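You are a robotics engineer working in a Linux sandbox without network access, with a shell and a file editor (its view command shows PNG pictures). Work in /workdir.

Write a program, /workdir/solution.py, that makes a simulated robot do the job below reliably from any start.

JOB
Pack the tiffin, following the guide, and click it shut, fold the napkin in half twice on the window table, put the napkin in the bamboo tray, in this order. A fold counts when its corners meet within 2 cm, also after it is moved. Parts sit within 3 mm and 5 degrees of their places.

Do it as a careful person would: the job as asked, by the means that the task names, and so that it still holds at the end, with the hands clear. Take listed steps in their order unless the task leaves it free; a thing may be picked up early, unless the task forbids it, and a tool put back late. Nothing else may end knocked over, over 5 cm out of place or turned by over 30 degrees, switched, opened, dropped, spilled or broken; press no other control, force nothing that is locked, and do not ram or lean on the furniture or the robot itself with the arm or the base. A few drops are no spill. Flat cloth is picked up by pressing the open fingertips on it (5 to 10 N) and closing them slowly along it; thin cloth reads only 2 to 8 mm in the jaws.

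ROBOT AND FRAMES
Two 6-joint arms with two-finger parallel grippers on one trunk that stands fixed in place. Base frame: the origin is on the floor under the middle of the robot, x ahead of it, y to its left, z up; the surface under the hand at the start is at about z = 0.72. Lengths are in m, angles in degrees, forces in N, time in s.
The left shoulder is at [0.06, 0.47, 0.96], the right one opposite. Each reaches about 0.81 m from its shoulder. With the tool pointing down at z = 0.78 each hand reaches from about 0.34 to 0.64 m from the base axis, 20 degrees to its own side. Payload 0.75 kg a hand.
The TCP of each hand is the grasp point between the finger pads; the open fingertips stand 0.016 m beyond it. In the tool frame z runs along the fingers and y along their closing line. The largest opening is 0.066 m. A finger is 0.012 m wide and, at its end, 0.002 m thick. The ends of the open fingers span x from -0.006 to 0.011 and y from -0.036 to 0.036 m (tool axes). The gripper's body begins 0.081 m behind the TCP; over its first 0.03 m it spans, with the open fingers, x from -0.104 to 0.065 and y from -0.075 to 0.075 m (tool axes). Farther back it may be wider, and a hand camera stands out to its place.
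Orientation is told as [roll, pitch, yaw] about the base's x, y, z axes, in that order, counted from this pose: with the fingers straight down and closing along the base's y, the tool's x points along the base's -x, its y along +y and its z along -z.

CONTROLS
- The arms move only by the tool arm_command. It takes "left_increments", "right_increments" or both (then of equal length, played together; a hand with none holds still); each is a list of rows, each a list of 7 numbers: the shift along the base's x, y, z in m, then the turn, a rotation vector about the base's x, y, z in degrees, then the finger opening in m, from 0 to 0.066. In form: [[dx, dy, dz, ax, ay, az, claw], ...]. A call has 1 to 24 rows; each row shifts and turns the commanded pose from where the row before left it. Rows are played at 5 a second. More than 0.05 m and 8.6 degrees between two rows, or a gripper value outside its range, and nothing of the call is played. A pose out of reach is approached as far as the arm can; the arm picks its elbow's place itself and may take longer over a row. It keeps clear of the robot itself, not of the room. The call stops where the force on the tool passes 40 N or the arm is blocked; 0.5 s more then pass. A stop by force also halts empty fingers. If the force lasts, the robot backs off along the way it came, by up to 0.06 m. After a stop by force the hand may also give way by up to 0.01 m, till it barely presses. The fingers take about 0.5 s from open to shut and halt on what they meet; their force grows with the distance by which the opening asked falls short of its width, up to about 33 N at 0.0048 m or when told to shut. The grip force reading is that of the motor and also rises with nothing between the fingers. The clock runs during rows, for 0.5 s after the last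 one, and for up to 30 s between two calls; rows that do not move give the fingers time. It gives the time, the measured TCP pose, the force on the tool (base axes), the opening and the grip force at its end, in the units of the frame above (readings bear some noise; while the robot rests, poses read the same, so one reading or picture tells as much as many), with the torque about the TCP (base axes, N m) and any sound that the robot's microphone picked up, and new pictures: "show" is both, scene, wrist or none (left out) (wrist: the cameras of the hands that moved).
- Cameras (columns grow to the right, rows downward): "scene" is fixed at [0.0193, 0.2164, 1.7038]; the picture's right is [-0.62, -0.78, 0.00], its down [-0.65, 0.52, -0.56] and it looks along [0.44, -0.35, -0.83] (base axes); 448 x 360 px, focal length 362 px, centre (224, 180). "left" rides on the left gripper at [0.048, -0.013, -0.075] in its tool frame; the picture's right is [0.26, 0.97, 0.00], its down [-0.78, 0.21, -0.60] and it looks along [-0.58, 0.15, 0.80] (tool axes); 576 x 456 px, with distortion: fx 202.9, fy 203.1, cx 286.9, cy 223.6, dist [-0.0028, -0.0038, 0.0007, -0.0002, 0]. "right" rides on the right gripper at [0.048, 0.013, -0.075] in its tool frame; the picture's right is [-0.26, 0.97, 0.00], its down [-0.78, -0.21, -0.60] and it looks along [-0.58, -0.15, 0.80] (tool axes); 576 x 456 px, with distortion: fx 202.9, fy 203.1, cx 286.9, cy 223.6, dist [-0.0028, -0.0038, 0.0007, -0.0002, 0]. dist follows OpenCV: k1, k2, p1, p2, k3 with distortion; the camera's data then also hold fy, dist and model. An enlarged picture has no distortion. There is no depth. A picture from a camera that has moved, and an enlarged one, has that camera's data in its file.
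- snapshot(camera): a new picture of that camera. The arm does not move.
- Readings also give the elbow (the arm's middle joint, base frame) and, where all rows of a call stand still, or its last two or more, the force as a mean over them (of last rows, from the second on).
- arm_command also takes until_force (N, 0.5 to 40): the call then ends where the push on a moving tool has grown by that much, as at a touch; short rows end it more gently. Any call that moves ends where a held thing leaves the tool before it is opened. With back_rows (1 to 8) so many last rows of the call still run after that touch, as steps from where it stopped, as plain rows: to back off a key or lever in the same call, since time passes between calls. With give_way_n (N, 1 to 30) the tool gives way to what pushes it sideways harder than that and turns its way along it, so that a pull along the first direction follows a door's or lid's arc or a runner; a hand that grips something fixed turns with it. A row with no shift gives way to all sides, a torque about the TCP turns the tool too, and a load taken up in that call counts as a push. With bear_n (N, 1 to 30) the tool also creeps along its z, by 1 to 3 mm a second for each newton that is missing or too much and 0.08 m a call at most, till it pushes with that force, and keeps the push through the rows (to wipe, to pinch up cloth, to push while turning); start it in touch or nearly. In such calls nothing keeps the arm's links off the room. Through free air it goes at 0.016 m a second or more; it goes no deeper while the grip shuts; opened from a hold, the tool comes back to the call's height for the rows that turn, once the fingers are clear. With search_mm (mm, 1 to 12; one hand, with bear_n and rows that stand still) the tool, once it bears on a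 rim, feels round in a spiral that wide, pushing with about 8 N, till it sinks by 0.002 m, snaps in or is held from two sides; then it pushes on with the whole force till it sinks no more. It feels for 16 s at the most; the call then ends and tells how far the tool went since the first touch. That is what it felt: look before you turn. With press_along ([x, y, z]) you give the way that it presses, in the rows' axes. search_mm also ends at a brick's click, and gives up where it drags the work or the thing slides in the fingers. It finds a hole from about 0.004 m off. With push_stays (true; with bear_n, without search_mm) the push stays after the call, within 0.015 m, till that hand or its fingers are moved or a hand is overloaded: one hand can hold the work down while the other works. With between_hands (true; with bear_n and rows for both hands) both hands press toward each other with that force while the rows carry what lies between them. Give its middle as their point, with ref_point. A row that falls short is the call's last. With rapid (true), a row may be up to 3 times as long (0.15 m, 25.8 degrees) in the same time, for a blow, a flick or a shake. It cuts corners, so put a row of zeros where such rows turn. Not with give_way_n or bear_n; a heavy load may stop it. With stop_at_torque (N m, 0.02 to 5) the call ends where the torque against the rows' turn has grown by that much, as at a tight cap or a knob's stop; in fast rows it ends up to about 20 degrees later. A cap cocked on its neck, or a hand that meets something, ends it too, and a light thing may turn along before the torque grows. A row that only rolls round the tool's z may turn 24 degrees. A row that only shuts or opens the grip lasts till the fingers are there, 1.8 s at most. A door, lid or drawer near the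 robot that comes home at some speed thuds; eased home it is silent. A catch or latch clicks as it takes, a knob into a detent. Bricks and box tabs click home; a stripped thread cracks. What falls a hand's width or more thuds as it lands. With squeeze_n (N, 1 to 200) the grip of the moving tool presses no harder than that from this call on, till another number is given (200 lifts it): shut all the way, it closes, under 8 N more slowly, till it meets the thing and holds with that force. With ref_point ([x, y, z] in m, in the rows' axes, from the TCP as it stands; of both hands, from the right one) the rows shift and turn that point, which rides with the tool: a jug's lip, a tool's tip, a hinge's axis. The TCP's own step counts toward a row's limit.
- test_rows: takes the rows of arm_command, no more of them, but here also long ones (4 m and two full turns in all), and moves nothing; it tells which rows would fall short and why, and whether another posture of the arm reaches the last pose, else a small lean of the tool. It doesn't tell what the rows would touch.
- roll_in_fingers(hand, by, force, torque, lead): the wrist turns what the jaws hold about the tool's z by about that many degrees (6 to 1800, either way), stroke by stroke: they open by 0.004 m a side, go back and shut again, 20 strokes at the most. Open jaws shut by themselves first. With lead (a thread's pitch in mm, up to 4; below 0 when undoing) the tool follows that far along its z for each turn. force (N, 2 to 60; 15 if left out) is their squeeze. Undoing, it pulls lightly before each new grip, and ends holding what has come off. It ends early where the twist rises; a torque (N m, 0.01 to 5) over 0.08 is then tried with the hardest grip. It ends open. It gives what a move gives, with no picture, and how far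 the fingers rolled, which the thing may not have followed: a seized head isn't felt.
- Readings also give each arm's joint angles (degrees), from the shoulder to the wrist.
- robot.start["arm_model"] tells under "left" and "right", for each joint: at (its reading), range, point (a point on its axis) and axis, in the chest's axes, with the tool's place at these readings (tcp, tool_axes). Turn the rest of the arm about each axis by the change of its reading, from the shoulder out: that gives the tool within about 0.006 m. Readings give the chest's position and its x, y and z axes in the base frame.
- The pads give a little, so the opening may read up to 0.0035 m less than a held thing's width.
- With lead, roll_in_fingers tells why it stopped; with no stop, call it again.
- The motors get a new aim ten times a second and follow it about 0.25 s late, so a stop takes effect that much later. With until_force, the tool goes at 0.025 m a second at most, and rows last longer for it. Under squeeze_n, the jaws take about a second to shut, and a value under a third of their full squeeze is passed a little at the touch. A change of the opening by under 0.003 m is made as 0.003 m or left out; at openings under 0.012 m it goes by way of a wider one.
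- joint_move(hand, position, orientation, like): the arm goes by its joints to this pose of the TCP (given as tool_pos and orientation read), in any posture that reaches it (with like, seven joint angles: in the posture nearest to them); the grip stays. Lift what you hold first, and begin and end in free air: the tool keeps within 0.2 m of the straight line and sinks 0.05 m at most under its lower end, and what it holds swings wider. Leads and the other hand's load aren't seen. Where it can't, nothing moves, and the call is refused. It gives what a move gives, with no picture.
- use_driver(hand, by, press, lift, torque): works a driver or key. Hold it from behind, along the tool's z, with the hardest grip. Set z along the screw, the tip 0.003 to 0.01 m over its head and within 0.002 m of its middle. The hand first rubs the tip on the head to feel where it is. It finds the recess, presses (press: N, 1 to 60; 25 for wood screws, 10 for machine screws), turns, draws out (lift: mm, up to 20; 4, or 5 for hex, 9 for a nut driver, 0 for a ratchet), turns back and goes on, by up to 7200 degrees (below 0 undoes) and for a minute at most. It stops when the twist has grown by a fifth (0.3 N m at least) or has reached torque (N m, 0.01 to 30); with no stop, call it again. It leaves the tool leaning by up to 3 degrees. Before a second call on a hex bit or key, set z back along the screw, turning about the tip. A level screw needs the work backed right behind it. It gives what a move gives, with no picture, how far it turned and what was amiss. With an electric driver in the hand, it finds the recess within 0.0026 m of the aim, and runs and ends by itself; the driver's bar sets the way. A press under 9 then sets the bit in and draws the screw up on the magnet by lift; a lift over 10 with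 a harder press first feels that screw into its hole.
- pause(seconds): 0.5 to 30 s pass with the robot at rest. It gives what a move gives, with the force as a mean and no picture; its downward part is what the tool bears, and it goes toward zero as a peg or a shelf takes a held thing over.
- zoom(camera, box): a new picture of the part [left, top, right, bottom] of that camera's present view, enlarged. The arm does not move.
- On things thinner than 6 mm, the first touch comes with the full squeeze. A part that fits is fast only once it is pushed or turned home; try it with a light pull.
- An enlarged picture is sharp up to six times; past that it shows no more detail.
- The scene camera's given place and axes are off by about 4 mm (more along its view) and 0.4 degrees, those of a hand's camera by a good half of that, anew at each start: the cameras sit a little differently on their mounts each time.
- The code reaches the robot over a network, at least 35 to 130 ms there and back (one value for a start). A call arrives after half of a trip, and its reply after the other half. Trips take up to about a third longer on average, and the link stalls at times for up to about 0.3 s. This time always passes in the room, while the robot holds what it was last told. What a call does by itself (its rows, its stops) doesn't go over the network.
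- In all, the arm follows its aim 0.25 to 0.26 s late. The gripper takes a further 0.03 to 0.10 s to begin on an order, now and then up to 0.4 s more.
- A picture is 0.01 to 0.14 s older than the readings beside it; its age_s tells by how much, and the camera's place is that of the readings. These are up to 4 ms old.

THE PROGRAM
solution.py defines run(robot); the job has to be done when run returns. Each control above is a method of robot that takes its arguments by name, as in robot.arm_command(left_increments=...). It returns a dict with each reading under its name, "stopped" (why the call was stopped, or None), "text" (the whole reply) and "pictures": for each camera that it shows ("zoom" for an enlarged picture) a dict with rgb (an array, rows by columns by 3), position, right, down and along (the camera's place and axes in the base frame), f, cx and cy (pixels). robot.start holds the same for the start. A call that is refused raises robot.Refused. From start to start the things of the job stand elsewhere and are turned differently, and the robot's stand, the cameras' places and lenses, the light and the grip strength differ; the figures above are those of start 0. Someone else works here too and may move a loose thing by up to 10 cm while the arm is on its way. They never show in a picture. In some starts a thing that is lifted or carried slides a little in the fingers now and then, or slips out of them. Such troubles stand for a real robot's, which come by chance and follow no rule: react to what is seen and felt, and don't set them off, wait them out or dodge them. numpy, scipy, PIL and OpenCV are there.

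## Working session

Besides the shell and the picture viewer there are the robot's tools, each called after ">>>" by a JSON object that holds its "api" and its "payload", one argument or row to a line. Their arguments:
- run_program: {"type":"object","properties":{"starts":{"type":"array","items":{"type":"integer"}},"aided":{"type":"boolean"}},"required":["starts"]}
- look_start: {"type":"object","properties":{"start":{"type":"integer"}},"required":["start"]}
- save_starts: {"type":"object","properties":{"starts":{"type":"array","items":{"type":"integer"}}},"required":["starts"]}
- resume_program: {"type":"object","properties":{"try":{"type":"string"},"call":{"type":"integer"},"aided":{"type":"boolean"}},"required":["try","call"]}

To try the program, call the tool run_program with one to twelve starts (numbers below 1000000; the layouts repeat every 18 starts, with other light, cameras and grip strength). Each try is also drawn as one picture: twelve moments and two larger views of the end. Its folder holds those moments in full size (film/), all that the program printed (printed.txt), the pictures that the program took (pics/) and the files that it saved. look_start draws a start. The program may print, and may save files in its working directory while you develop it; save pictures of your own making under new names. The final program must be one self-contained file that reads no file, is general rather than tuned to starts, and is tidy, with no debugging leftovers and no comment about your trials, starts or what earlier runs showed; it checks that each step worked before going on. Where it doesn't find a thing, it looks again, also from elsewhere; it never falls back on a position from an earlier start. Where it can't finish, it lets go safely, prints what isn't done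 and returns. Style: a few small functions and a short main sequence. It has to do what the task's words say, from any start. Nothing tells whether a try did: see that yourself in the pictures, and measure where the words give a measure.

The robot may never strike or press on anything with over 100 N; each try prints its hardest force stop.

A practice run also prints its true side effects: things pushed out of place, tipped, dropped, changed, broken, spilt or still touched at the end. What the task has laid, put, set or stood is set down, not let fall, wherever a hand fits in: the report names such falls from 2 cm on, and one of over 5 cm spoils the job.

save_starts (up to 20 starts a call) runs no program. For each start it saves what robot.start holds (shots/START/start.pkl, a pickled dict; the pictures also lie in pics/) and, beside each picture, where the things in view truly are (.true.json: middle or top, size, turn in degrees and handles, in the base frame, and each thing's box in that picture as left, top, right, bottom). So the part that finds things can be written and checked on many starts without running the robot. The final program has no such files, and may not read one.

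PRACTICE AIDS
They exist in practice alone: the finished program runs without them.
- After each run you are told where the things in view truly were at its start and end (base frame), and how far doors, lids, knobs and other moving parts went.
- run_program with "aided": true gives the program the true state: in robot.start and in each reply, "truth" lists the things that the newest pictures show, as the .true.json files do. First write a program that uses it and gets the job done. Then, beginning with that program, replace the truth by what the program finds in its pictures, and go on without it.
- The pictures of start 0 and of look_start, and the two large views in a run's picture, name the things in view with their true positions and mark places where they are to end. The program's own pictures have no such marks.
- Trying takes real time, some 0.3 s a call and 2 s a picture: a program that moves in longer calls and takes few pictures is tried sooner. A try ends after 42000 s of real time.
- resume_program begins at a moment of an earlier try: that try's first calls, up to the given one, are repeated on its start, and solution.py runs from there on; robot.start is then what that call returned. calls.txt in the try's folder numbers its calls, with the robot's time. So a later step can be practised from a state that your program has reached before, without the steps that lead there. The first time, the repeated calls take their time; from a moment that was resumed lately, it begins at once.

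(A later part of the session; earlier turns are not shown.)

```bash
cd /workdir
python3 - <<'E'
import re
s=open('src/70_napkin.py').read()
def sub(a,b):
    global s
    assert s.count(a)==1,a
    s=s.replace(a,b)
def redef(name,new):
    global s
    m=re.search(r'^def %s\(.*?(?=^def |\Z)'%name,s,re.S|re.M); s=s[:m.start()]+(new.strip('\n')+'\n\n\n' if new else '')+s[m.end():]
sub('np.array([0.41, 0.01, TABLE_Z]), np.radians(-78) ','np.array([0.345, 0.01, TABLE_Z]), np.radians(-150) ')
sub('np.array([0.35, 0.02, TABLE_Z]), np.radians(-165)','np.array([0.425, 0.0, TABLE_Z]), np.radians(-65)')
s=re.sub(r'DEPTH, HUMP, BIAS1.*\nLine = .*\n','DEPTH, HUMP, BIAS, SLANT = 0.005, 0.038, 0.009, 0.55\n',s)
redef('way_to','')
sub('def hover(poses, box, line=None):','def hover(poses, box, red=None):')
sub('''        if line:
            shift = shift + line.bias + way_to(line, view, pos + shift + line.bias + rot @ TIP)
''','''        if red is not None:
            shift = shift - red * stripes(view, pos + shift + rot @ TIP, red, 0.042)
''')
redef('press_astride','''
def press_astride(poses, red):
    """Press the fingertips on, evenly on both sides of a middle line where a red stripe begins."""
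    for tolerance in (0.0025, 0.003, 0.004, CHECKS):
        press_on(poses)
        misses = {arm: stripes(look(arm), arm.tip, red, 0.042) for arm in poses}
        DEBUG("pressed", misses)
        poses = {arm: (pos - 0.7 * misses[arm] * red, rot) for arm, (pos, rot) in poses.items() if abs(misses[arm]) > tolerance}
        if not poses:
            return
        lift_off(poses, 0.016)
''')
sub('''    line = Line(red * box.axes[0], -BIAS1 * box.axes[0])
    press_astride(hover(poses, box, line), line)
''','''    press_astride(hover(poses, box, red * box.axes[0]), red * box.axes[0])
''')
sub('* 0.495','* 0.502')
sub('bearing(half) - np.pi / 2, FIRST_END, FIRST_WAY, 0.16, 0.147)','bearing(half) + np.pi / 2, FIRST_END, FIRST_WAY, 0.15, 0.145)')
redef('second_fold','''
def second_fold(left, right, box, red):
    """Hump the doubled napkin, take both layers of its open edge by their faces, let the ends hang, and draw them out."""
    (inward, across), back = box.axes, box.angle + np.pi
    right.opening, left.opening, red = 0.062, 0.044, red * across
    pose = right.reaching(box.middle + DEPTH * inward, hand_pose(box.angle, 0.4, back), back)
    press_astride(hover({right: pose}, box, red), red)
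    edge, ahead = right.tip - inward * ((right.tip - box.middle) @ inward + box.sides[0] / 2), heading(box.angle + SLANT)
    edge, rot = at(edge, TABLE_Z), hand_pose(bearing(ahead) + np.pi / 2, 0.78, bearing(ahead))
    for out, rise in ((0.08, 0.1), (0.035, 0.03)):
        left.move(*jaw_pose(edge - out * ahead + rise * UP, rot, left.opening), within=0.004)
    view = look(left)
    shift = Cloth([view], edge, 0.06).recentre(box) - box.middle
    edge = edge + inward * (shift @ inward)
    edge = edge - red * stripes(view, edge + 0.032 * inward, red, 0.042) - BIAS * across
    DEBUG("edge", shift, edge - box.middle, box)
    stroke([right], np.linspace(0.062, HUMP, 8)[1:])
    DEBUG("see", "hump")
    for way, rise in ((-0.014, 0.005), (0.011, 0.004)):
        left.move(*jaw_pose(edge + way * inward + rise * UP, rot, left.opening), step=0.008, within=0.002)
    DEBUG("see", "in")
    for left.opening, way, rise in ((0.03, 0.012, 0.006), (0.016, 0.014, 0.01), (0.0, 0.016, 0.016)):
        left.move(*jaw_pose(edge + way * inward + rise * UP, rot, left.opening), step=0.006)
    DEBUG("see", "clamp")
    pinch_layers(right, 0.018, 0.006)
    DEBUG("shut", [left, right], [])
    half = at(left.tip - right.tip, 0) * 0.49
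    drape({left: (half + 0.002 * UP, rot), right: (-half, pose[1])}, box.angle + np.pi / 2, SECOND_END, SECOND_WAY, 0.14, 0.153)
    DEBUG("see", "down")
    let_go([right], SECOND_WAY)
    left.grip(0.018, 3)
    left.move(left.pos + 0.035 * heading(SECOND_WAY + np.pi / 2), step=0.008)
    left.move(left.pos + 0.08 * away(left.rot))
    DEBUG("left", SECOND_WAY)
''')
sub('''        if np.linalg.norm(shift) > 0.025:
''','''        DEBUG("hover", {arm: shift})
        if np.linalg.norm(shift) > 0.025:
''')
sub('''        better[arm] = pos + shift, rot
        DEBUG("hover", {arm: shift})
''','''        better[arm] = pos + shift, rot
''')
open('src/70_napkin.py','w').write(s)
t=open('t_naph.py').read()
t=t.replace("second_fold(L,R,box,reds[1])","second_fold(L,R,box,-reds[1])")
t=t.replace("        if DRY or tag in('above',): return\n","        if DRY and os.environ.get('V') and tag in('shut','hang','down','edge'): print(tag,*['%s %s q%s z%s'%(A.side[0],m(A.tip),np.degrees(A.q).round().astype(int),A.rot[:,2].round(2)) for A in (L,R)])\n        if DRY or tag in('above',): return\n")
open('t_naph.py','w').write(t)
E
cat t_common.py t_naph.py t16.py > t.py; ./build.sh t.py; V=1 AT=.4,.07 YAW=0 DRY=1 python3 dry.py 0 2>&1 | tail -12; for y in -.3 .3; do AT=.4,.07 YAW=$y DRY=1 python3 dry.py 0 2>&1 | grep -E "TROUBLE|dry ok|Error"; done
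```

```text
    ~~~~~^^^^^^^^^^^^^^^^^^^^^^^^^^^^^^^^^^^^^^^^^^^^^^^^^^^^^^^^^^^^^^^^^^^^^^^^^^^^^^^^^^^^^^^^^^^^^^^^^^^^^^^^^^^^^^^^^^^^^^^
  File "solution.py", line 1325, in drape
    settle(carry(holds, ahead, slope, 0.012), 0.004)
           ~~~~~^^^^^^^^^^^^^^^^^^^^^^^^^^^^
  File "solution.py", line 1312, in carry
    sweep(ways, step)
    ~~~~~^^^^^^^^^^^^
  File "solution.py", line 264, in sweep
    return follow(poses)
  File "solution.py", line 243, in follow
    raise Mishap(f"the {arm.side} arm cannot reach {np.round(way[-1][0], 3)}")
<run_path>.Mishap: the left arm cannot reach [0.459 0.024 0.747]
ph [0, 0] dry ok 154.60000000000005 67
ph [0, 0] TROUBLE the left arm cannot reach [0.459 0.024 0.747]
    G['run'](r); print('dry ok',r.t,r.calls)
```

```bash
cd /workdir && V=1 AT=.4,.07 YAW=0 DRY=1 python3 dry.py 0 2>&1 | grep -v "^ \|Traceback"| cut -c1-220;  V=1 AT=.4,.07 YAW=-.3 DRY=1 python3 dry.py 0 2>&1 | tail -6
```

```text
calib 547 0.22
calibL 808 0.09
ph [0, 0] shut l [395,174,732] q[ 37  35 105  17  34 -66] z[ 0.   -0.21 -0.98] r [395,-36,730] q[ 49  49  74  11  49 -47] z[-0.    0.21 -0.98]
hang l [422,176,866] q[ 37  21  99   6  50 -26] z[ 0.1  -0.18 -0.98] r [527,-6,866] q[ 42  53  41   8  64 -82] z[ 0.19  0.35 -0.92]
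down l [292,101,735] q[ 58  32 112   1  25  -3] z[ 0.11 -0.18 -0.98] r [398,-81,735] q[ 44  46  79  15  53 -84] z[-0.1   0.18 -0.98]
edge l [462,87,767] q[ 28  56  66  49  68 -23] z[-0.33 -0.62 -0.71] r [388,32,732] q[  61   51   72  -19   38 -135] z[ 0.34  0.2  -0.92]
shut l [435,69,737] q[ 31  57  71  52  62 -27] z[-0.33 -0.62 -0.71] r [388,31,740] q[  61   50   72  -19   39 -136] z[ 0.34  0.19 -0.92]
hang l [390,143,876] q[ 26  31  92  47  72 -28] z[-0.39 -0.59 -0.71] r [339,106,870] q[  68   51   43  -15   68 -132] z[ 0.33  0.19 -0.92]
TROUBLE the left arm cannot reach [0.459 0.024 0.747]
[  68.358   51.108   43.439  -15.092   68.3   -131.973] [0.33  0.101 0.883] [ 26.044  31.067  91.573  46.559  72.409 -27.61 ] [0.4   0.15  0.887]
<run_path>.Mishap: the left arm cannot reach [0.459 0.024 0.747]
down l [292,101,735] q[ 58  32 112   1  25  -5] z[ 0.1  -0.18 -0.98] r [398,-81,735] q[ 44  46  79  15  53 -83] z[-0.1   0.18 -0.98]
edge l [467,79,767] q[ 29  61  56  46  75 -22] z[-0.39 -0.58 -0.71] r [387,32,732] q[  61   52   70  -22   41 -128] z[ 0.36  0.16 -0.92]
shut l [437,65,734] q[ 31  61  63  48  69 -26] z[-0.4  -0.58 -0.71] r [388,32,740] q[  61   51   70  -21   42 -128] z[ 0.36  0.16 -0.92]
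hang l [390,143,876] q[ 26  31  92  47  72 -28] z[-0.39 -0.59 -0.71] r [340,106,870] q[  68   51   43  -15   68 -132] z[ 0.33  0.19 -0.92]
down l [449,16,737] q[ 35  70  45  47  72 -16] z[-0.39 -0.59 -0.71] r [401,-16,735] q[  57   46   82  -23   34 -130] z[ 0.35  0.17 -0.92]
dry ok 154.60000000000005 67
```

```bash
cd /workdir && sed -i 's/np.array(\[0.425, 0.0, TABLE_Z\]), np.radians(-65)/np.array([0.415, 0.01, TABLE_Z]), np.radians(-62)/; s/+ np.pi \/ 2, 0.78, bearing(ahead))/+ np.pi \/ 2, 0.72, bearing(ahead))/' src/70_napkin.py; cat t_common.py t_naph.py t16.py > t.py; ./build.sh t.py; for y in -.3 0 .3; do V=1 AT=.4,.07 YAW=$y DRY=1 python3 dry.py 0 2>&1 | tail -3; done
```

```text
hang l [373,151,876] q[ 27  26  99  45  67 -26] z[-0.33 -0.57 -0.75] r [324,112,870] q[  70   50   45  -15   67 -133] z[ 0.32  0.2  -0.92]
down l [438,27,737] q[ 36  62  58  46  65 -17] z[-0.33 -0.57 -0.75] r [391,-7,735] q[  58   46   82  -22   34 -133] z[ 0.34  0.18 -0.92]
dry ok 154.60000000000005 67
hang l [373,151,876] q[ 27  26  99  45  67 -26] z[-0.33 -0.57 -0.75] r [323,111,870] q[  70   52   42  -16   70 -134] z[ 0.34  0.17 -0.93]
down l [439,28,737] q[ 35  62  58  46  65 -17] z[-0.33 -0.57 -0.75] r [391,-8,735] q[  58   46   82  -22   33 -133] z[ 0.34  0.18 -0.92]
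dry ok 153.20000000000005 67
hang l [373,151,876] q[ 27  26  99  45  67 -26] z[-0.33 -0.57 -0.75] r [323,112,870] q[  70   52   42  -16   70 -134] z[ 0.34  0.17 -0.93]
down l [439,28,737] q[ 35  62  58  46  65 -17] z[-0.33 -0.57 -0.75] r [391,-7,735] q[  58   46   82  -22   33 -133] z[ 0.34  0.18 -0.92]
dry ok 154.20000000000005 67
```

>>> {"api": "run_program", "payload": {
  "starts": [3,4,12],
  "aided": true
}}

```text
start 3: the program ran to its end; ended at 256 s after 191 calls; force stops 0; side effects: none; picture: runs/067_start3/film.png
truly, at the start (base frame, m): yellow rice tin middle [0.53, -0.465, 0.752], turned -90.0 degrees; roti roll middle [0.294, -0.465, 0.739], turned 0.0 degrees; roti roll middle [0.354, -0.465, 0.739], turned 0.0 degrees; roti roll middle [0.426, -0.442, 0.739], turned 148.0 degrees; laddoo sweet middle [0.501, -0.255, 0.747], turned -90.0 degrees; laddoo sweet middle [0.501, -0.33, 0.747], turned -90.0 degrees; laddoo sweet middle [0.593, -0.206, 0.747], turned 36.0 degrees; laddoo sweet middle [0.569, -0.33, 0.747], turned -90.0 degrees; red tiffin tin middle [0.335, -0.602, 0.752], turned -90.0 degrees; green tiffin tin middle [0.42, -0.728, 0.755], turned -90.0 degrees; tiffin lid middle [0.52, -0.615, 0.744], turned -90.0 degrees; napkin middle [0.433, 0.092, 0.72], its own corners [[0.309, 0.237, 0.721], [0.288, -0.022, 0.721], [0.55, -0.046, 0.721], [0.571, 0.213, 0.722]], 100% lying open; window table top [0.605, -0.45, 0.72], turned -90.0 degrees; tray top [0.367, -0.265, 0.733], turned -88.0 degrees; bamboo tray middle [0.367, -0.265, 0.739], turned -88.0 degrees; blue board middle [0.435, -0.49, 0.724], turned -90.0 degrees
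truly, at the end (base frame, m): yellow rice tin middle [0.53, -0.465, 0.752], turned -90.0 degrees; roti roll middle [0.294, -0.465, 0.739], turned 0.0 degrees; roti roll middle [0.354, -0.465, 0.739], turned 0.0 degrees; roti roll middle [0.426, -0.442, 0.739], turned 148.0 degrees; laddoo sweet middle [0.501, -0.255, 0.747], turned -90.0 degrees; laddoo sweet middle [0.501, -0.33, 0.747], turned -90.0 degrees; laddoo sweet middle [0.593, -0.206, 0.747], turned 36.0 degrees; laddoo sweet middle [0.569, -0.33, 0.747], turned -90.0 degrees; red tiffin tin middle [0.335, -0.602, 0.752], turned -90.0 degrees; green tiffin tin middle [0.42, -0.728, 0.755], turned -90.0 degrees; tiffin lid middle [0.52, -0.615, 0.744], turned -90.0 degrees; napkin middle [0.381, 0.006, 0.73], its own corners [[0.378, 0.104, 0.721], [0.362, 0.081, 0.721], [0.411, 0.069, 0.721], [0.38, 0.093, 0.722]], 25% lying open; window table top [0.605, -0.45, 0.72], turned -90.0 degrees; tray top [0.367, -0.265, 0.733], turned -88.0 degrees; bamboo tray middle [0.367, -0.265, 0.739], turned -88.0 degrees
calib 285 0.25
calibL 398 0.08
box [439,93] [258,259] -5 ph [-1, -13] hov [[-1,-1]] hov [[-2,1]] l-3r-1 l+3 w 3.3 3.0 w 1.9 1.5 hang [[-2],[-11]] down [[2,0],[3,-3]] left [[2,0],[4,-3]] MAX1 5 t=124
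box [385,37] [130,259] -149 hov [[-1,2]] r+3 r-4 r-5 r-0 edge [4,0] [-61,-4] hump [125,114,114,122] in [125,113,115,122] clamp [123,113,114,122] w 1.9 2.2 w 1.9 2.2 hang [[-1,15,2]] down [[23,24,14],[-9,13,17]] left [[24,22,11],[-4,17,21]] MAX2 50 t=252

start 4: the program ran to its end; ended at 212 s after 144 calls; force stops 0; side effects: none; picture: runs/067_start4/film.png
truly, at the start (base frame, m): yellow rice tin middle [0.528, -0.429, 0.752], turned -90.0 degrees; roti roll middle [0.309, -0.409, 0.739], turned 97.0 degrees; roti roll middle [0.431, -0.532, 0.739], turned -172.0 degrees; roti roll middle [0.412, -0.43, 0.739], turned 0.0 degrees; laddoo sweet middle [0.498, -0.219, 0.747], turned -90.0 degrees; laddoo sweet middle [0.498, -0.294, 0.747], turned -90.0 degrees; laddoo sweet middle [0.593, -0.217, 0.747], turned 163.0 degrees; laddoo sweet middle [0.593, -0.297, 0.747], turned -177.0 degrees; red tiffin tin middle [0.333, -0.567, 0.752], turned -90.0 degrees; green tiffin tin middle [0.419, -0.693, 0.755], turned -90.0 degrees; tiffin lid middle [0.518, -0.579, 0.744], turned -90.0 degrees; napkin middle [0.361, 0.124, 0.72], its own corners [[0.215, 0.247, 0.721], [0.236, -0.013, 0.721], [0.498, 0.005, 0.721], [0.477, 0.264, 0.722]], 100% lying open; window table top [0.605, -0.45, 0.72], turned -90.0 degrees; tray top [0.364, -0.257, 0.733], turned -90.0 degrees; bamboo tray middle [0.364, -0.257, 0.739], turned -90.0 degrees; blue board middle [0.433, -0.455, 0.724], turned -90.0 degrees
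truly, at the end (base frame, m): yellow rice tin middle [0.528, -0.429, 0.752], turned -90.0 degrees; roti roll middle [0.309, -0.409, 0.739], turned 97.0 degrees; roti roll middle [0.431, -0.532, 0.739], turned -172.0 degrees; roti roll middle [0.412, -0.43, 0.739], turned 0.0 degrees; laddoo sweet middle [0.498, -0.219, 0.747], turned -90.0 degrees; laddoo sweet middle [0.498, -0.294, 0.747], turned -90.0 degrees; laddoo sweet middle [0.593, -0.217, 0.747], turned 163.0 degrees; laddoo sweet middle [0.593, -0.297, 0.747], turned -177.0 degrees; red tiffin tin middle [0.333, -0.567, 0.752], turned -90.0 degrees; green tiffin tin middle [0.419, -0.693, 0.755], turned -90.0 degrees; tiffin lid middle [0.518, -0.579, 0.744], turned -90.0 degrees; napkin middle [0.382, 0.021, 0.728], its own corners [[0.371, 0.117, 0.721], [0.394, 0.076, 0.723], [0.438, 0.068, 0.721], [0.428, 0.097, 0.729]], 27% lying open; window table top [0.605, -0.45, 0.72], turned -90.0 degrees; tray top [0.364, -0.257, 0.733], turned -90.0 degrees; bamboo tray middle [0.364, -0.257, 0.739], turned -90.0 degrees; blue board middle [0.433, -0.455, 0.724], turned -90.0 degrees
calib 287 0.27
calibL 519 0.15
box [365,125] [256,257] 4 ph [0, -12] hov [[-3,-1]] hov [[-2,0]] l+1r-1 w 3.0 2.2 w 1.9 1.9 hang [[-3],[-5]] down [[7,-2],[1,-3]] left [[8,-1],[0,-2]] MAX1 8 t=114
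box [387,30] [131,260] -149 hov [[-2,2]] r+3 r-2 edge [0,0] [-66,-10] hump [124,120,121,122] in [123,119,121,117] clamp [123,119,120,115] w 6.7 2.6 w 6.7 2.6 hang [[3,30,-21]] down [[35,38,-10],[-5,37,-2]] left [[39,36,-8],[-2,38,-3]] MAX2 83 t=208

start 12: the program ran to its end; ended at 230 s after 149 calls; force stops 0; side effects: none; picture: runs/067_start12/film.png
truly, at the start (base frame, m): yellow rice tin middle [0.53, -0.465, 0.752], turned -90.0 degrees; roti roll middle [0.294, -0.465, 0.739], turned 0.0 degrees; roti roll middle [0.354, -0.465, 0.739], turned 0.0 degrees; roti roll middle [0.414, -0.465, 0.739], turned 0.0 degrees; laddoo sweet middle [0.501, -0.255, 0.747], turned -90.0 degrees; laddoo sweet middle [0.501, -0.33, 0.747], turned -90.0 degrees; laddoo sweet middle [0.558, -0.212, 0.747], turned 65.0 degrees; laddoo sweet middle [0.587, -0.304, 0.747], turned -101.0 degrees; red tiffin tin middle [0.335, -0.602, 0.752], turned -90.0 degrees; green tiffin tin middle [0.42, -0.728, 0.755], turned -90.0 degrees; tiffin lid middle [0.52, -0.615, 0.744], turned -90.0 degrees; napkin middle [0.392, 0.161, 0.72], its own corners [[0.261, 0.299, 0.721], [0.253, 0.039, 0.721], [0.516, 0.028, 0.721], [0.524, 0.287, 0.722]], 100% lying open; tray top [0.367, -0.292, 0.733], turned -90.0 degrees; blue board middle [0.435, -0.49, 0.724], turned -90.0 degrees; bamboo tray middle [0.367, -0.292, 0.739], turned -90.0 degrees; tiffin guide middle [0.761, -0.485, 0.853], turned -86.0 degrees
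truly, at the end (base frame, m): yellow rice tin middle [0.53, -0.465, 0.752], turned -90.0 degrees; roti roll middle [0.294, -0.465, 0.739], turned 0.0 degrees; roti roll middle [0.354, -0.465, 0.739], turned 0.0 degrees; roti roll middle [0.414, -0.465, 0.739], turned 0.0 degrees; laddoo sweet middle [0.501, -0.255, 0.747], turned -90.0 degrees; laddoo sweet middle [0.501, -0.33, 0.747], turned -90.0 degrees; laddoo sweet middle [0.558, -0.212, 0.747], turned 65.0 degrees; laddoo sweet middle [0.587, -0.304, 0.747], turned -101.0 degrees; red tiffin tin middle [0.335, -0.602, 0.752], turned -90.0 degrees; green tiffin tin middle [0.42, -0.728, 0.755], turned -90.0 degrees; tiffin lid middle [0.52, -0.615, 0.744], turned -90.0 degrees; napkin middle [0.374, 0.021, 0.73], its own corners [[0.319, 0.101, 0.73], [0.374, 0.055, 0.721], [0.423, 0.059, 0.721], [0.42, 0.103, 0.721]], 25% lying open; tray top [0.367, -0.292, 0.733], turned -90.0 degrees; bamboo tray middle [0.367, -0.292, 0.739], turned -90.0 degrees
calib 254 0.3
calibL 452 0.12
box [402,162] [260,256] -2 ph [-3, 13] hov [[0,3]] hov [[1,0]] l-3r-2 l+0 w 2.9 2.2 w 2.2 1.9 hang [[-1],[0]] down [[1,-2],[6,-4]] left [[1,-2],[5,-4]] MAX1 6 t=128
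box [388,38] [130,258] -148 hov [[-3,0]] r+1 edge [-4,0] [-68,-10] hump [133,116,118,128] in [132,116,118,127] clamp [131,115,113,125] w 1.9 2.4 w 1.9 2.4 hang [[3,43,-25]] down [[50,34,-13],[2,65,-21]] left [[53,33,-13],[4,68,-22]] MAX2 113 t=226
```

```bash
cd /workdir && cat > lv.py <<'E'
import pickle,cv2,numpy as np,sys
rows=[]
for run in sys.argv[1:]:
    st=pickle.load(open(f'runs/{run}/state.pkl','rb')); L=[e for e in st['log'] if e['side']=='left']; k=max(i for i,e in enumerate(L) if e['tag']=='hump')
    rows.append(np.hstack([cv2.resize(e['pic']['rgb'][40:360,140:440,::-1],None,fx=1.1,fy=1.1) for e in L[k:k+5]]))
cv2.imwrite('v/a.png',np.vstack(rows))
E
python3 lv.py 067_start3 067_start4 067_start12
```

```text
(no output)
```

View /workdir/v/a.png

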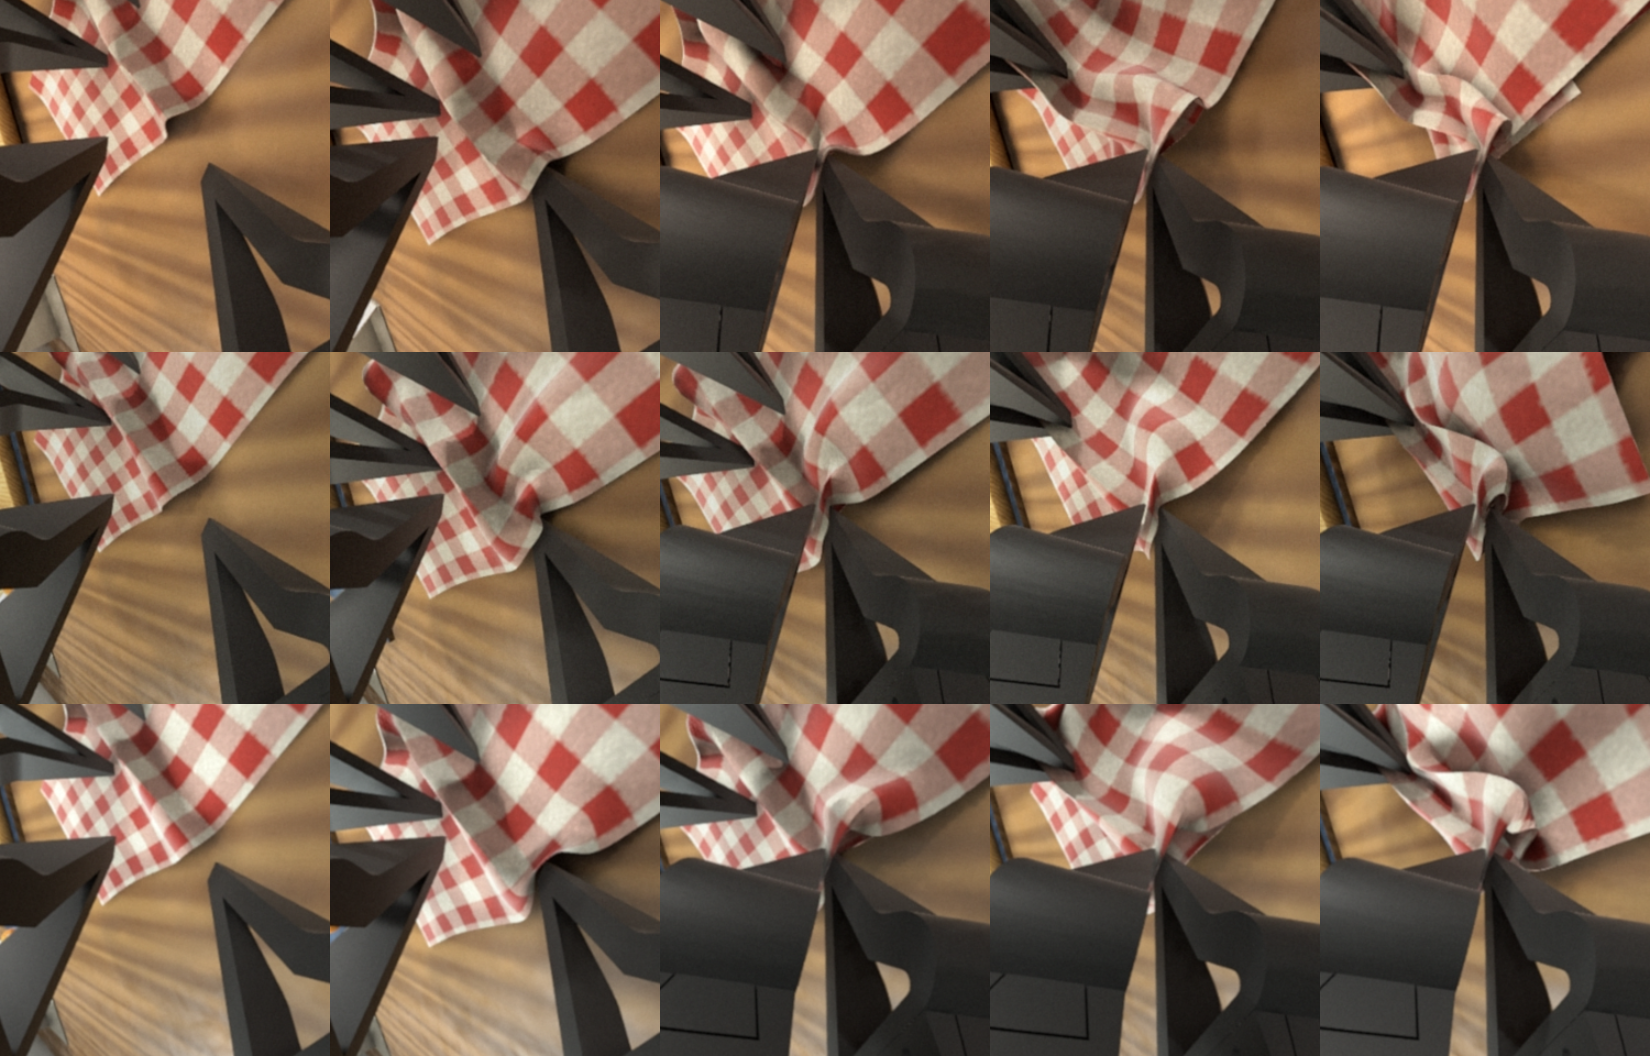

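```bash
cd /workdir && cp runs/067_start4/state.pkl data/s67_4.pkl; cp runs/067_start12/state.pkl data/s67_12.pkl; cp runs/067_start3/state.pkl data/s67_3.pkl; for s in 3 4 12; do echo $s; awk '$1>55{printf "%s%s ",$1,substr($4,1,1)}' runs/067_start$s/calls.txt; echo; done; grep -n "^68 \|^69 \|^70 \|^71 \|^72 \|^73 " runs/067_start4/calls.txt
```

```text
3
56a 57a 58a 59a 60a 61a 62s 63a 64a 65a 66a 67s 68s 69a 70s 71z 72a 73a 74z 75a 76a 77z 78a 79a 80s 81a 82s 83a 84a 85s 86a 87a 88a 89a 90a 91a 92a 93s 94a 95a 96a 97a 98a 99a 100a 101a 102a 103a 104a 105a 106s 107a 108a 109a 110a 111a 112a 113a 114a 115a 116a 117a 118a 119a 120s 121a 122a 123a 124a 125a 126a 127a 128a 129a 130a 131a 132a 133a 134a 135s 136a 137a 138s 139a 140s 141s 142a 143a 144a 145a 146a 147a 148a 149a 150a 151s 152s 153a 154a 155a 156s 157s 158a 159a 160a 161a 162a 163a 164a 165a 166a 167a 168a 169a 170a 171a 172a 173a 174a 175s 176s 177a 178z 179a 180a 181a 182z 183s 184s 185a 186a 187a 188a 189a 190z 191a 
4
56s 57s 58a 59s 60z 61a 62a 63a 64a 65z 66a 67a 68z 69a 70a 71s 72a 73s 74a 75a 76s 77a 78a 79a 80a 81a 82a 83s 84a 85a 86a 87a 88a 89a 90a 91a 92a 93a 94a 95a 96s 97a 98a 99s 100a 101s 102s 103a 104a 105a 106a 107a 108s 109s 110a 111a 112a 113s 114s 115a 116a 117a 118a 119a 120a 121a 122a 123a 124a 125a 126a 127a 128a 129s 130s 131a 132z 133a 134a 135z 136s 137s 138a 139a 140a 141a 142a 143z 144a 
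12
56a 57a 58a 59a 60a 61a 62s 63a 64a 65a 66a 67s 68s 69a 70s 71z 72a 73a 74a 75z 76a 77a 78z 79a 80a 81a 82s 83a 84s 85a 86a 87s 88a 89a 90a 91a 92a 93a 94s 95a 96a 97s 98a 99s 100s 101a 102a 103a 104a 105a 106a 107a 108a 109a 110a 111s 112s 113a 114a 115a 116s 117s 118a 119a 120a 121a 122a 123a 124a 125a 126a 127a 128a 129a 130a 131a 132a 133a 134s 135s 136a 137z 138a 139a 140z 141s 142s 143a 144a 145a 146a 147a 148z 149a 
68:68 113.8 s zoom
69:69 117.0 s arm_command
70:70 122.5 s arm_command
71:71 122.6 s snapshot
72:72 126.2 s arm_command
73:73 126.2 s snapshot
```

```bash
cd /workdir && cat > t26.py <<'E'
def run(robot):
    d=Dev(robot,'/workdir/data/s67_4.pkl'); L,R=d.L,d.R; globals().update(DEBUG=lambda *a:None); m=lambda v:str((np.array(v)*1e3).round().astype(int).tolist()).replace(' ','')
    box=Box(P(.387,.030,TABLE_Z),np.array([.13,.26]),D(-149),turn(D(-149)*UP).T[:2]); (inward,across),back=box.axes,box.angle+np.pi; red=across; ims=[]
    for depth,w0 in ((-.012,.066),(.005,.066)):
        R.opening,L.opening=w0,.044; pose=R.reaching(box.middle+depth*inward,hand_pose(box.angle,.4,back),back)
        if not ims: pose=hover({R:pose},box,red)[R]; fix=pose[0]+pose[1]@TIP-box.middle-depth*inward
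        else: pose=(pose[0]+fix,pose[1])
        press_on({R:pose}); print('\nmiss',round(1e3*stripes(look(R),R.tip,red,.042)),end=' ')
        edge=box.middle-inward*.065; ah=box.angle+.2; rot=hand_pose(ah+np.pi/2,.85,ah)
        if not ims: L.move(*jaw_pose(edge-.08*inward+.1*UP,rot,.044))
        L.move(*jaw_pose(edge-.05*inward+.012*UP,rot,.044),within=.004); d.look(L); c0=corners(d)
        for w in (.05,.04,.032,.024,.016):
            stroke([R],np.linspace(R.opening,w,5)[1:]); v=d.look(L); print('%.0f'%(R.width*1e3),m((corners(d)-c0)@across*[1,-1,-1,1]),end=' ')
            u=v.project(edge).astype(int); im=v.rgb.clip(0,255).astype(np.uint8).copy()
            for h in (0,.01,.02): cv2.circle(im,tuple(v.project(edge+h*UP).astype(int).tolist()),1,(0,0,255),-1)
            ims.append(cv2.resize(im[u[1]-60:u[1]+60,u[0]-65:u[0]+35,::-1],None,fx=3,fy=3))
        stroke([R],np.linspace(R.opening,w0,9)[1:]); lift_off([R],.016)
    cv2.imwrite('m.png',np.vstack([np.hstack(ims[:5]),np.hstack(ims[5:])])); d.save()
E
cat t_common.py t26.py > t.py; ./build.sh t.py
```

```text
(no output)
```

>>> {"api": "resume_program", "payload": {
  "try": "067_start4",
  "call": 73,
  "aided": true
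}}

```text
start 4: the program crashed; ended at 140 s after 10 calls; force stops 0; side effects: tf napkin is still touched; picture: runs/068_start4/film.png
truly, at the start (base frame, m): yellow rice tin middle [0.528, -0.429, 0.752], turned -90.0 degrees; roti roll middle [0.309, -0.409, 0.739], turned 97.0 degrees; roti roll middle [0.431, -0.532, 0.739], turned -172.0 degrees; roti roll middle [0.412, -0.43, 0.739], turned 0.0 degrees; laddoo sweet middle [0.498, -0.219, 0.747], turned -90.0 degrees; laddoo sweet middle [0.498, -0.294, 0.747], turned -90.0 degrees; laddoo sweet middle [0.593, -0.217, 0.747], turned 163.0 degrees; laddoo sweet middle [0.593, -0.297, 0.747], turned -177.0 degrees; red tiffin tin middle [0.333, -0.567, 0.752], turned -90.0 degrees; green tiffin tin middle [0.419, -0.693, 0.755], turned -90.0 degrees; tiffin lid middle [0.518, -0.579, 0.744], turned -90.0 degrees; napkin middle [0.361, 0.124, 0.72], its own corners [[0.215, 0.247, 0.721], [0.236, -0.013, 0.721], [0.498, 0.005, 0.721], [0.477, 0.264, 0.722]], 100% lying open; window table top [0.605, -0.45, 0.72], turned -90.0 degrees; tray top [0.364, -0.257, 0.733], turned -90.0 degrees; bamboo tray middle [0.364, -0.257, 0.739], turned -90.0 degrees; blue board middle [0.433, -0.455, 0.724], turned -90.0 degrees
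truly, at the end (base frame, m): yellow rice tin middle [0.528, -0.429, 0.752], turned -90.0 degrees; roti roll middle [0.309, -0.409, 0.739], turned 97.0 degrees; roti roll middle [0.431, -0.532, 0.739], turned -172.0 degrees; roti roll middle [0.412, -0.43, 0.739], turned 0.0 degrees; laddoo sweet middle [0.498, -0.219, 0.747], turned -90.0 degrees; laddoo sweet middle [0.498, -0.294, 0.747], turned -90.0 degrees; laddoo sweet middle [0.593, -0.217, 0.747], turned 163.0 degrees; laddoo sweet middle [0.593, -0.297, 0.747], turned -177.0 degrees; red tiffin tin middle [0.333, -0.567, 0.752], turned -90.0 degrees; green tiffin tin middle [0.419, -0.693, 0.755], turned -90.0 degrees; tiffin lid middle [0.518, -0.579, 0.744], turned -90.0 degrees; napkin middle [0.384, 0.033, 0.722], its own corners [[0.366, 0.179, 0.722], [0.5, -0.045, 0.721], [0.506, -0.042, 0.722], [0.367, 0.177, 0.723]], 54% lying open; window table top [0.605, -0.45, 0.72], turned -90.0 degrees; tray top [0.364, -0.257, 0.733], turned -90.0 degrees; bamboo tray middle [0.364, -0.257, 0.739], turned -90.0 degrees

miss 2 Traceback (most recent call last):
  File "<frozen runpy>", line 203, in _run_module_as_main
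  File "<frozen runpy>", line 88, in _run_code
  File "solution.py", line 1510, in run
    if not ims: L.move(*jaw_pose(edge-.08*inward+.1*UP,rot,.044))
                ~~~~~~^^^^^^^^^^^^^^^^^^^^^^^^^^^^^^^^^^^^^^^^^^^
  File "solution.py", line 209, in move
    self.follow(self.line(pos, rot, step), **options)
    ~~~~~~~~~~~^^^^^^^^^^^^^^^^^^^^^^^^^^^^^^^^^^^^^^
  File "solution.py", line 204, in follow
    return follow({self: poses}, **options)
  File "solution.py", line 243, in follow
    raise Mishap(f"the {arm.side} arm cannot reach {np.round(way[-1][0], 3)}")
<run_path>.Mishap: the left arm cannot reach [0.512 0.1   0.847]
```

View /workdir/runs/068_start4/m.png

```text
The path /workdir/runs/068_start4/m.png does not exist. Please provide a valid path.
```

```bash
cd /workdir && sed -i 's/ah=box.angle+.2; rot=hand_pose(ah+np.pi\/2,.85,ah)/ah=box.angle+.5; rot=hand_pose(ah+np.pi\/2,.75,ah)/; s/edge-.08\*inward+.1\*UP/edge-.07*heading(ah)+.1*UP/; s/edge-.05\*inward+.012\*UP/edge-.045*heading(ah)+.012*UP/' t26.py; cat t_common.py t26.py > t.py; ./build.sh t.py
```

```text
(no output)
```

>>> {"api": "resume_program", "payload": {
  "try": "067_start4",
  "call": 73,
  "aided": true
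}}

```text
start 4: the program ran to its end; ended at 193 s after 58 calls; force stops 0; side effects: none; picture: runs/069_start4/film.png
truly, at the start (base frame, m): yellow rice tin middle [0.528, -0.429, 0.752], turned -90.0 degrees; roti roll middle [0.309, -0.409, 0.739], turned 97.0 degrees; roti roll middle [0.431, -0.532, 0.739], turned -172.0 degrees; roti roll middle [0.412, -0.43, 0.739], turned 0.0 degrees; laddoo sweet middle [0.498, -0.219, 0.747], turned -90.0 degrees; laddoo sweet middle [0.498, -0.294, 0.747], turned -90.0 degrees; laddoo sweet middle [0.593, -0.217, 0.747], turned 163.0 degrees; laddoo sweet middle [0.593, -0.297, 0.747], turned -177.0 degrees; red tiffin tin middle [0.333, -0.567, 0.752], turned -90.0 degrees; green tiffin tin middle [0.419, -0.693, 0.755], turned -90.0 degrees; tiffin lid middle [0.518, -0.579, 0.744], turned -90.0 degrees; napkin middle [0.361, 0.124, 0.72], its own corners [[0.215, 0.247, 0.721], [0.236, -0.013, 0.721], [0.498, 0.005, 0.721], [0.477, 0.264, 0.722]], 100% lying open; window table top [0.605, -0.45, 0.72], turned -90.0 degrees; tray top [0.364, -0.257, 0.733], turned -90.0 degrees; bamboo tray middle [0.364, -0.257, 0.739], turned -90.0 degrees; blue board middle [0.433, -0.455, 0.724], turned -90.0 degrees
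truly, at the end (base frame, m): yellow rice tin middle [0.528, -0.429, 0.752], turned -90.0 degrees; roti roll middle [0.309, -0.409, 0.739], turned 97.0 degrees; roti roll middle [0.431, -0.532, 0.739], turned -172.0 degrees; roti roll middle [0.412, -0.43, 0.739], turned 0.0 degrees; laddoo sweet middle [0.498, -0.219, 0.747], turned -90.0 degrees; laddoo sweet middle [0.498, -0.294, 0.747], turned -90.0 degrees; laddoo sweet middle [0.593, -0.217, 0.747], turned 163.0 degrees; laddoo sweet middle [0.593, -0.297, 0.747], turned -177.0 degrees; red tiffin tin middle [0.333, -0.567, 0.752], turned -90.0 degrees; green tiffin tin middle [0.419, -0.693, 0.755], turned -90.0 degrees; tiffin lid middle [0.518, -0.579, 0.744], turned -90.0 degrees; napkin middle [0.379, 0.029, 0.722], its own corners [[0.363, 0.172, 0.722], [0.497, -0.039, 0.721], [0.502, -0.036, 0.722], [0.363, 0.169, 0.724]], 53% lying open; window table top [0.605, -0.45, 0.72], turned -90.0 degrees; tray top [0.364, -0.257, 0.733], turned -90.0 degrees; bamboo tray middle [0.364, -0.257, 0.739], turned -90.0 degrees

miss 2 50 [10,7,7,10] 39 [17,12,12,17] 32 [21,17,17,21] 23 [26,25,24,29] 16 [29,27,28,32] 
miss 4 49 [5,5,5,5] 39 [10,8,8,10] 33 [12,11,11,12] 23 [16,16,16,16] 15 [15,16,18,19]
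```

View /workdir/runs/069_start4/m.png

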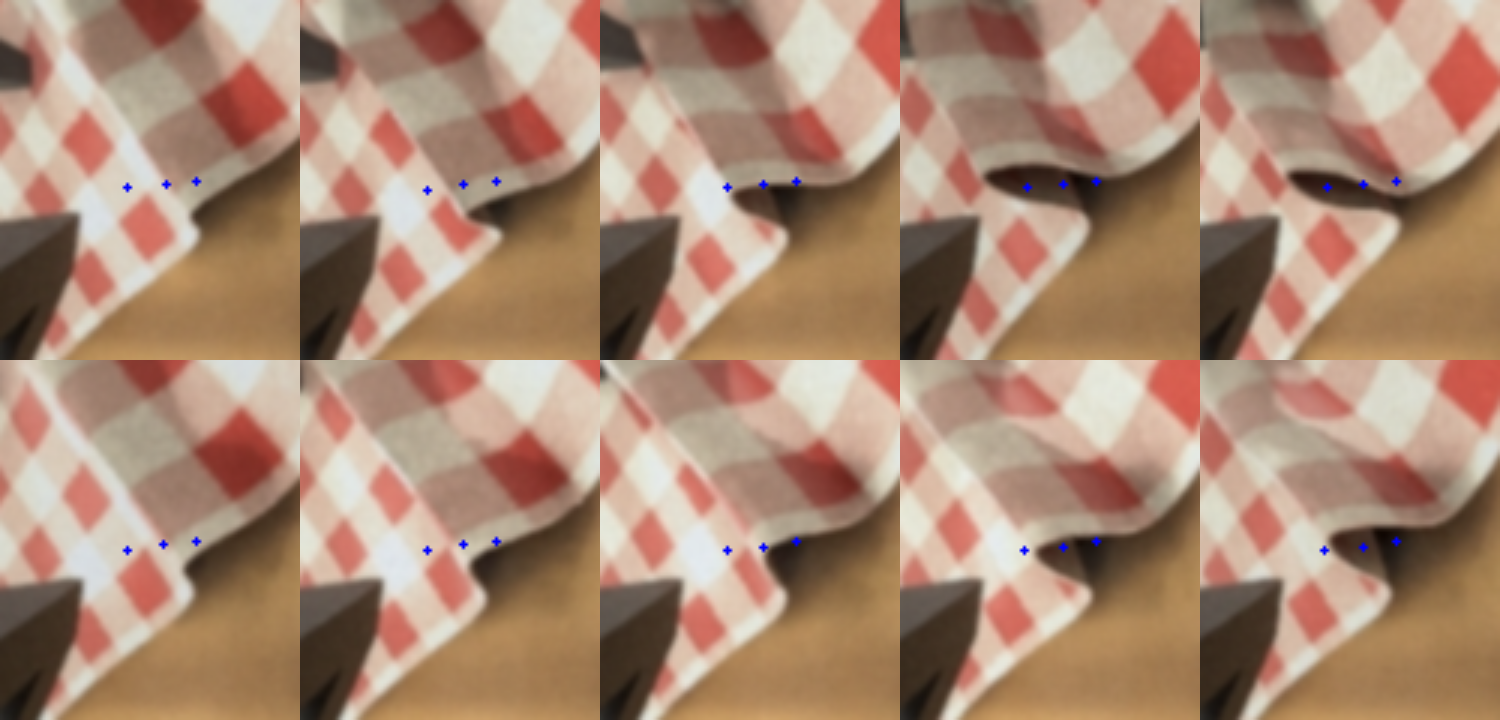

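```bash
cd /workdir && cat > t27.py <<'E'
def run(robot):
    d=Dev(robot,'/workdir/data/s67_4.pkl'); L,R=d.L,d.R; globals().update(DEBUG=lambda *a:None); m=lambda v:str((np.array(v)*1e3).round().astype(int).tolist()).replace(' ','')
    if DRY: globals().update(stripes=lambda *a:0); Cloth.recentre=lambda s,b:b.middle; R.move(*R.reaching(P(.38,0,.94),hand_pose(1.5))); L.move(P(.33,.3,.96),hand_pose(.5))
    box=Box(P(.387,.030,TABLE_Z),np.array([.13,.26]),D(-149),turn(D(-149)*UP).T[:2]); (inward,across),back=box.axes,box.angle+np.pi; red=across; ims=[]
    def meas(tag,way,k):
        if DRY: return
        v=d.look(L); c=corners(d); B=np.array([heading(way),heading(way+np.pi/2),UP]); ims.append(v.rgb[40:360,140:440,::-1].clip(0,255).astype(np.uint8))
        if k: print(tag,m((np.array([[-.5,.5,.5,-.5],[-.5,-.5,.5,.5],[.5,-.5,.5,-.5]])@c@B.T)[:,k].T),end=' ')
        if len(k)==2: print('MAX',round(1e3*max(np.linalg.norm(u-q) for u in c for q in c)),end=' ')
    R.opening,L.opening=.066,.044; pose=R.reaching(box.middle-.008*inward,hand_pose(box.angle,.4,back),back)
    press_astride(hover({R:pose},box,red),red)
    edge=at(R.tip-inward*((R.tip-box.middle)@inward+.065),TABLE_Z); ah=box.angle+.5; rot=hand_pose(ah+np.pi/2,.75,ah)
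    for out,rise in ((.07,.1),(.035,.03)): L.move(*jaw_pose(edge-out*heading(ah)+rise*UP,rot,.044),within=.004)
    view=look(L); shift=Cloth([view],edge,.06).recentre(box)-box.middle; edge=edge+inward*(shift@inward); s=stripes(view,edge+.032*inward,red,.042); edge=edge-red*s; print('edge',m([shift@inward,s]))
    stroke([R],np.linspace(.066,.042,8)[1:]); meas('hump',0,[])
    for way,rise in ((-.012,.005),(.012,.005)): L.move(*jaw_pose(edge+way*heading(box.angle+.25)+rise*UP,rot,L.opening),step=.008,within=.002)
    meas('in',0,[])
    for L.opening,way,rise in ((.03,.012,.008),(.016,.014,.013),(0,.015,.018)): L.move(*jaw_pose(edge+way*heading(box.angle+.25)+rise*UP,rot,L.opening),step=.006)
    meas('clamp',0,[]); pinch_layers(R,.018,.006); print('w',L.width,R.width)
    half=at(L.tip-R.tip,0)*.5; ahead=box.angle+np.pi/2; start=at((L.tip+R.tip)/2,TABLE_Z); way=SECOND_WAY; spin=wrap(way-ahead); end=SECOND_END; run_=.14; begin=end-run_*heading(way)
    sg=-np.sign(np.cross(rot[:,2],across)[2]); H=lambda r:{L:(half,rot@turn(sg*r*UP)),R:(-half,pose[1])}
    settle(carry(H(0),ahead,[(start+.03*UP,0)]),.003); cur=start; r0=0
    for r in (0,.8,1.5,-.5):
        print('\nroll',r,end=' ')
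        carry(H(r0),ahead,[(cur+(begin-cur)*k+.15*UP,spin) for k in (0,.5,1)]); h=H(r); carry(h,ahead,[(begin+.15*UP,spin)]*3); meas('hang',way,[2])
        pl=[(end+w*heading(way)+z*UP,spin) for w,z in ((.02-run_,.105),(-.1,.082),(-.04,.028),(0,.014))]
        settle(carry(h,ahead,pl,.012),.004); meas('down',way,[0,1]); print(L.width,R.width,end=''); cur,r0=end,r
        if not DRY: cv2.imwrite('z_%d.png'%len(ims),d.scene(P(.39,.03,.74),.12)['pictures']['zoom']['rgb'][...,::-1])
    if not DRY: ims+=[ims[0]*0]; cv2.imwrite('m.png',np.vstack([np.hstack(ims[:6]),np.hstack(ims[6:12])]))
    d.save()
E
cat t_common.py t27.py > t.py; ./build.sh t.py; DRY=1 python3 dry.py 4 2>&1 | tail -4
```

```text
roll 0 0.002 0.002
roll 0.8 0.002 0.002
roll 1.5 0.002 0.002
roll -0.5 0.002 0.002dry ok 83.8 38
```

>>> {"api": "resume_program", "payload": {
  "try": "067_start4",
  "call": 73,
  "aided": true
}}

```text
start 4: the program ran to its end; ended at 257 s after 110 calls; force stops 0; side effects: tf napkin is still touched; picture: runs/070_start4/film.png
truly, at the start (base frame, m): yellow rice tin middle [0.528, -0.429, 0.752], turned -90.0 degrees; roti roll middle [0.309, -0.409, 0.739], turned 97.0 degrees; roti roll middle [0.431, -0.532, 0.739], turned -172.0 degrees; roti roll middle [0.412, -0.43, 0.739], turned 0.0 degrees; laddoo sweet middle [0.498, -0.219, 0.747], turned -90.0 degrees; laddoo sweet middle [0.498, -0.294, 0.747], turned -90.0 degrees; laddoo sweet middle [0.593, -0.217, 0.747], turned 163.0 degrees; laddoo sweet middle [0.593, -0.297, 0.747], turned -177.0 degrees; red tiffin tin middle [0.333, -0.567, 0.752], turned -90.0 degrees; green tiffin tin middle [0.419, -0.693, 0.755], turned -90.0 degrees; tiffin lid middle [0.518, -0.579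, 0.744], turned -90.0 degrees; napkin middle [0.361, 0.124, 0.72], its own corners [[0.215, 0.247, 0.721], [0.236, -0.013, 0.721], [0.498, 0.005, 0.721], [0.477, 0.264, 0.722]], 100% lying open; window table top [0.605, -0.45, 0.72], turned -90.0 degrees; tray top [0.364, -0.257, 0.733], turned -90.0 degrees; bamboo tray middle [0.364, -0.257, 0.739], turned -90.0 degrees; blue board middle [0.433, -0.455, 0.724], turned -90.0 degrees
truly, at the end (base frame, m): yellow rice tin middle [0.528, -0.429, 0.752], turned -90.0 degrees; roti roll middle [0.309, -0.409, 0.739], turned 97.0 degrees; roti roll middle [0.431, -0.532, 0.739], turned -172.0 degrees; roti roll middle [0.412, -0.43, 0.739], turned 0.0 degrees; laddoo sweet middle [0.498, -0.219, 0.747], turned -90.0 degrees; laddoo sweet middle [0.498, -0.294, 0.747], turned -90.0 degrees; laddoo sweet middle [0.593, -0.217, 0.747], turned 163.0 degrees; laddoo sweet middle [0.593, -0.297, 0.747], turned -177.0 degrees; red tiffin tin middle [0.333, -0.567, 0.752], turned -90.0 degrees; green tiffin tin middle [0.419, -0.693, 0.755], turned -90.0 degrees; tiffin lid middle [0.518, -0.579, 0.744], turned -90.0 degrees; napkin middle [0.38, 0.02, 0.728], its own corners [[0.416, 0.105, 0.721], [0.409, 0.081, 0.721], [0.431, 0.077, 0.721], [0.413, 0.095, 0.722]], 23% lying open; window table top [0.605, -0.45, 0.72], turned -90.0 degrees; tray top [0.364, -0.257, 0.733], turned -90.0 degrees; bamboo tray middle [0.364, -0.257, 0.739], turned -90.0 degrees; blue board middle [0.433, -0.455, 0.724], turned -90.0 degrees
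edge [2,-1]
w 0.0019 0.0026

roll 0 hang [[20,20,-10]] down [[47,9,4],[24,5,13]] MAX 63 0.0019 0.0026
roll 0.8 hang [[10,32,-21]] down [[39,14,1],[16,6,10]] MAX 57 0.0019 0.0026
roll 1.5 hang [[-4,35,-31]] down [[28,17,-6],[11,17,0]] MAX 53 0.0019 0.0026
roll -0.5 hang [[27,13,-4]] down [[21,11,3],[-5,5,12]] MAX 32 0.0019 0.0026
```

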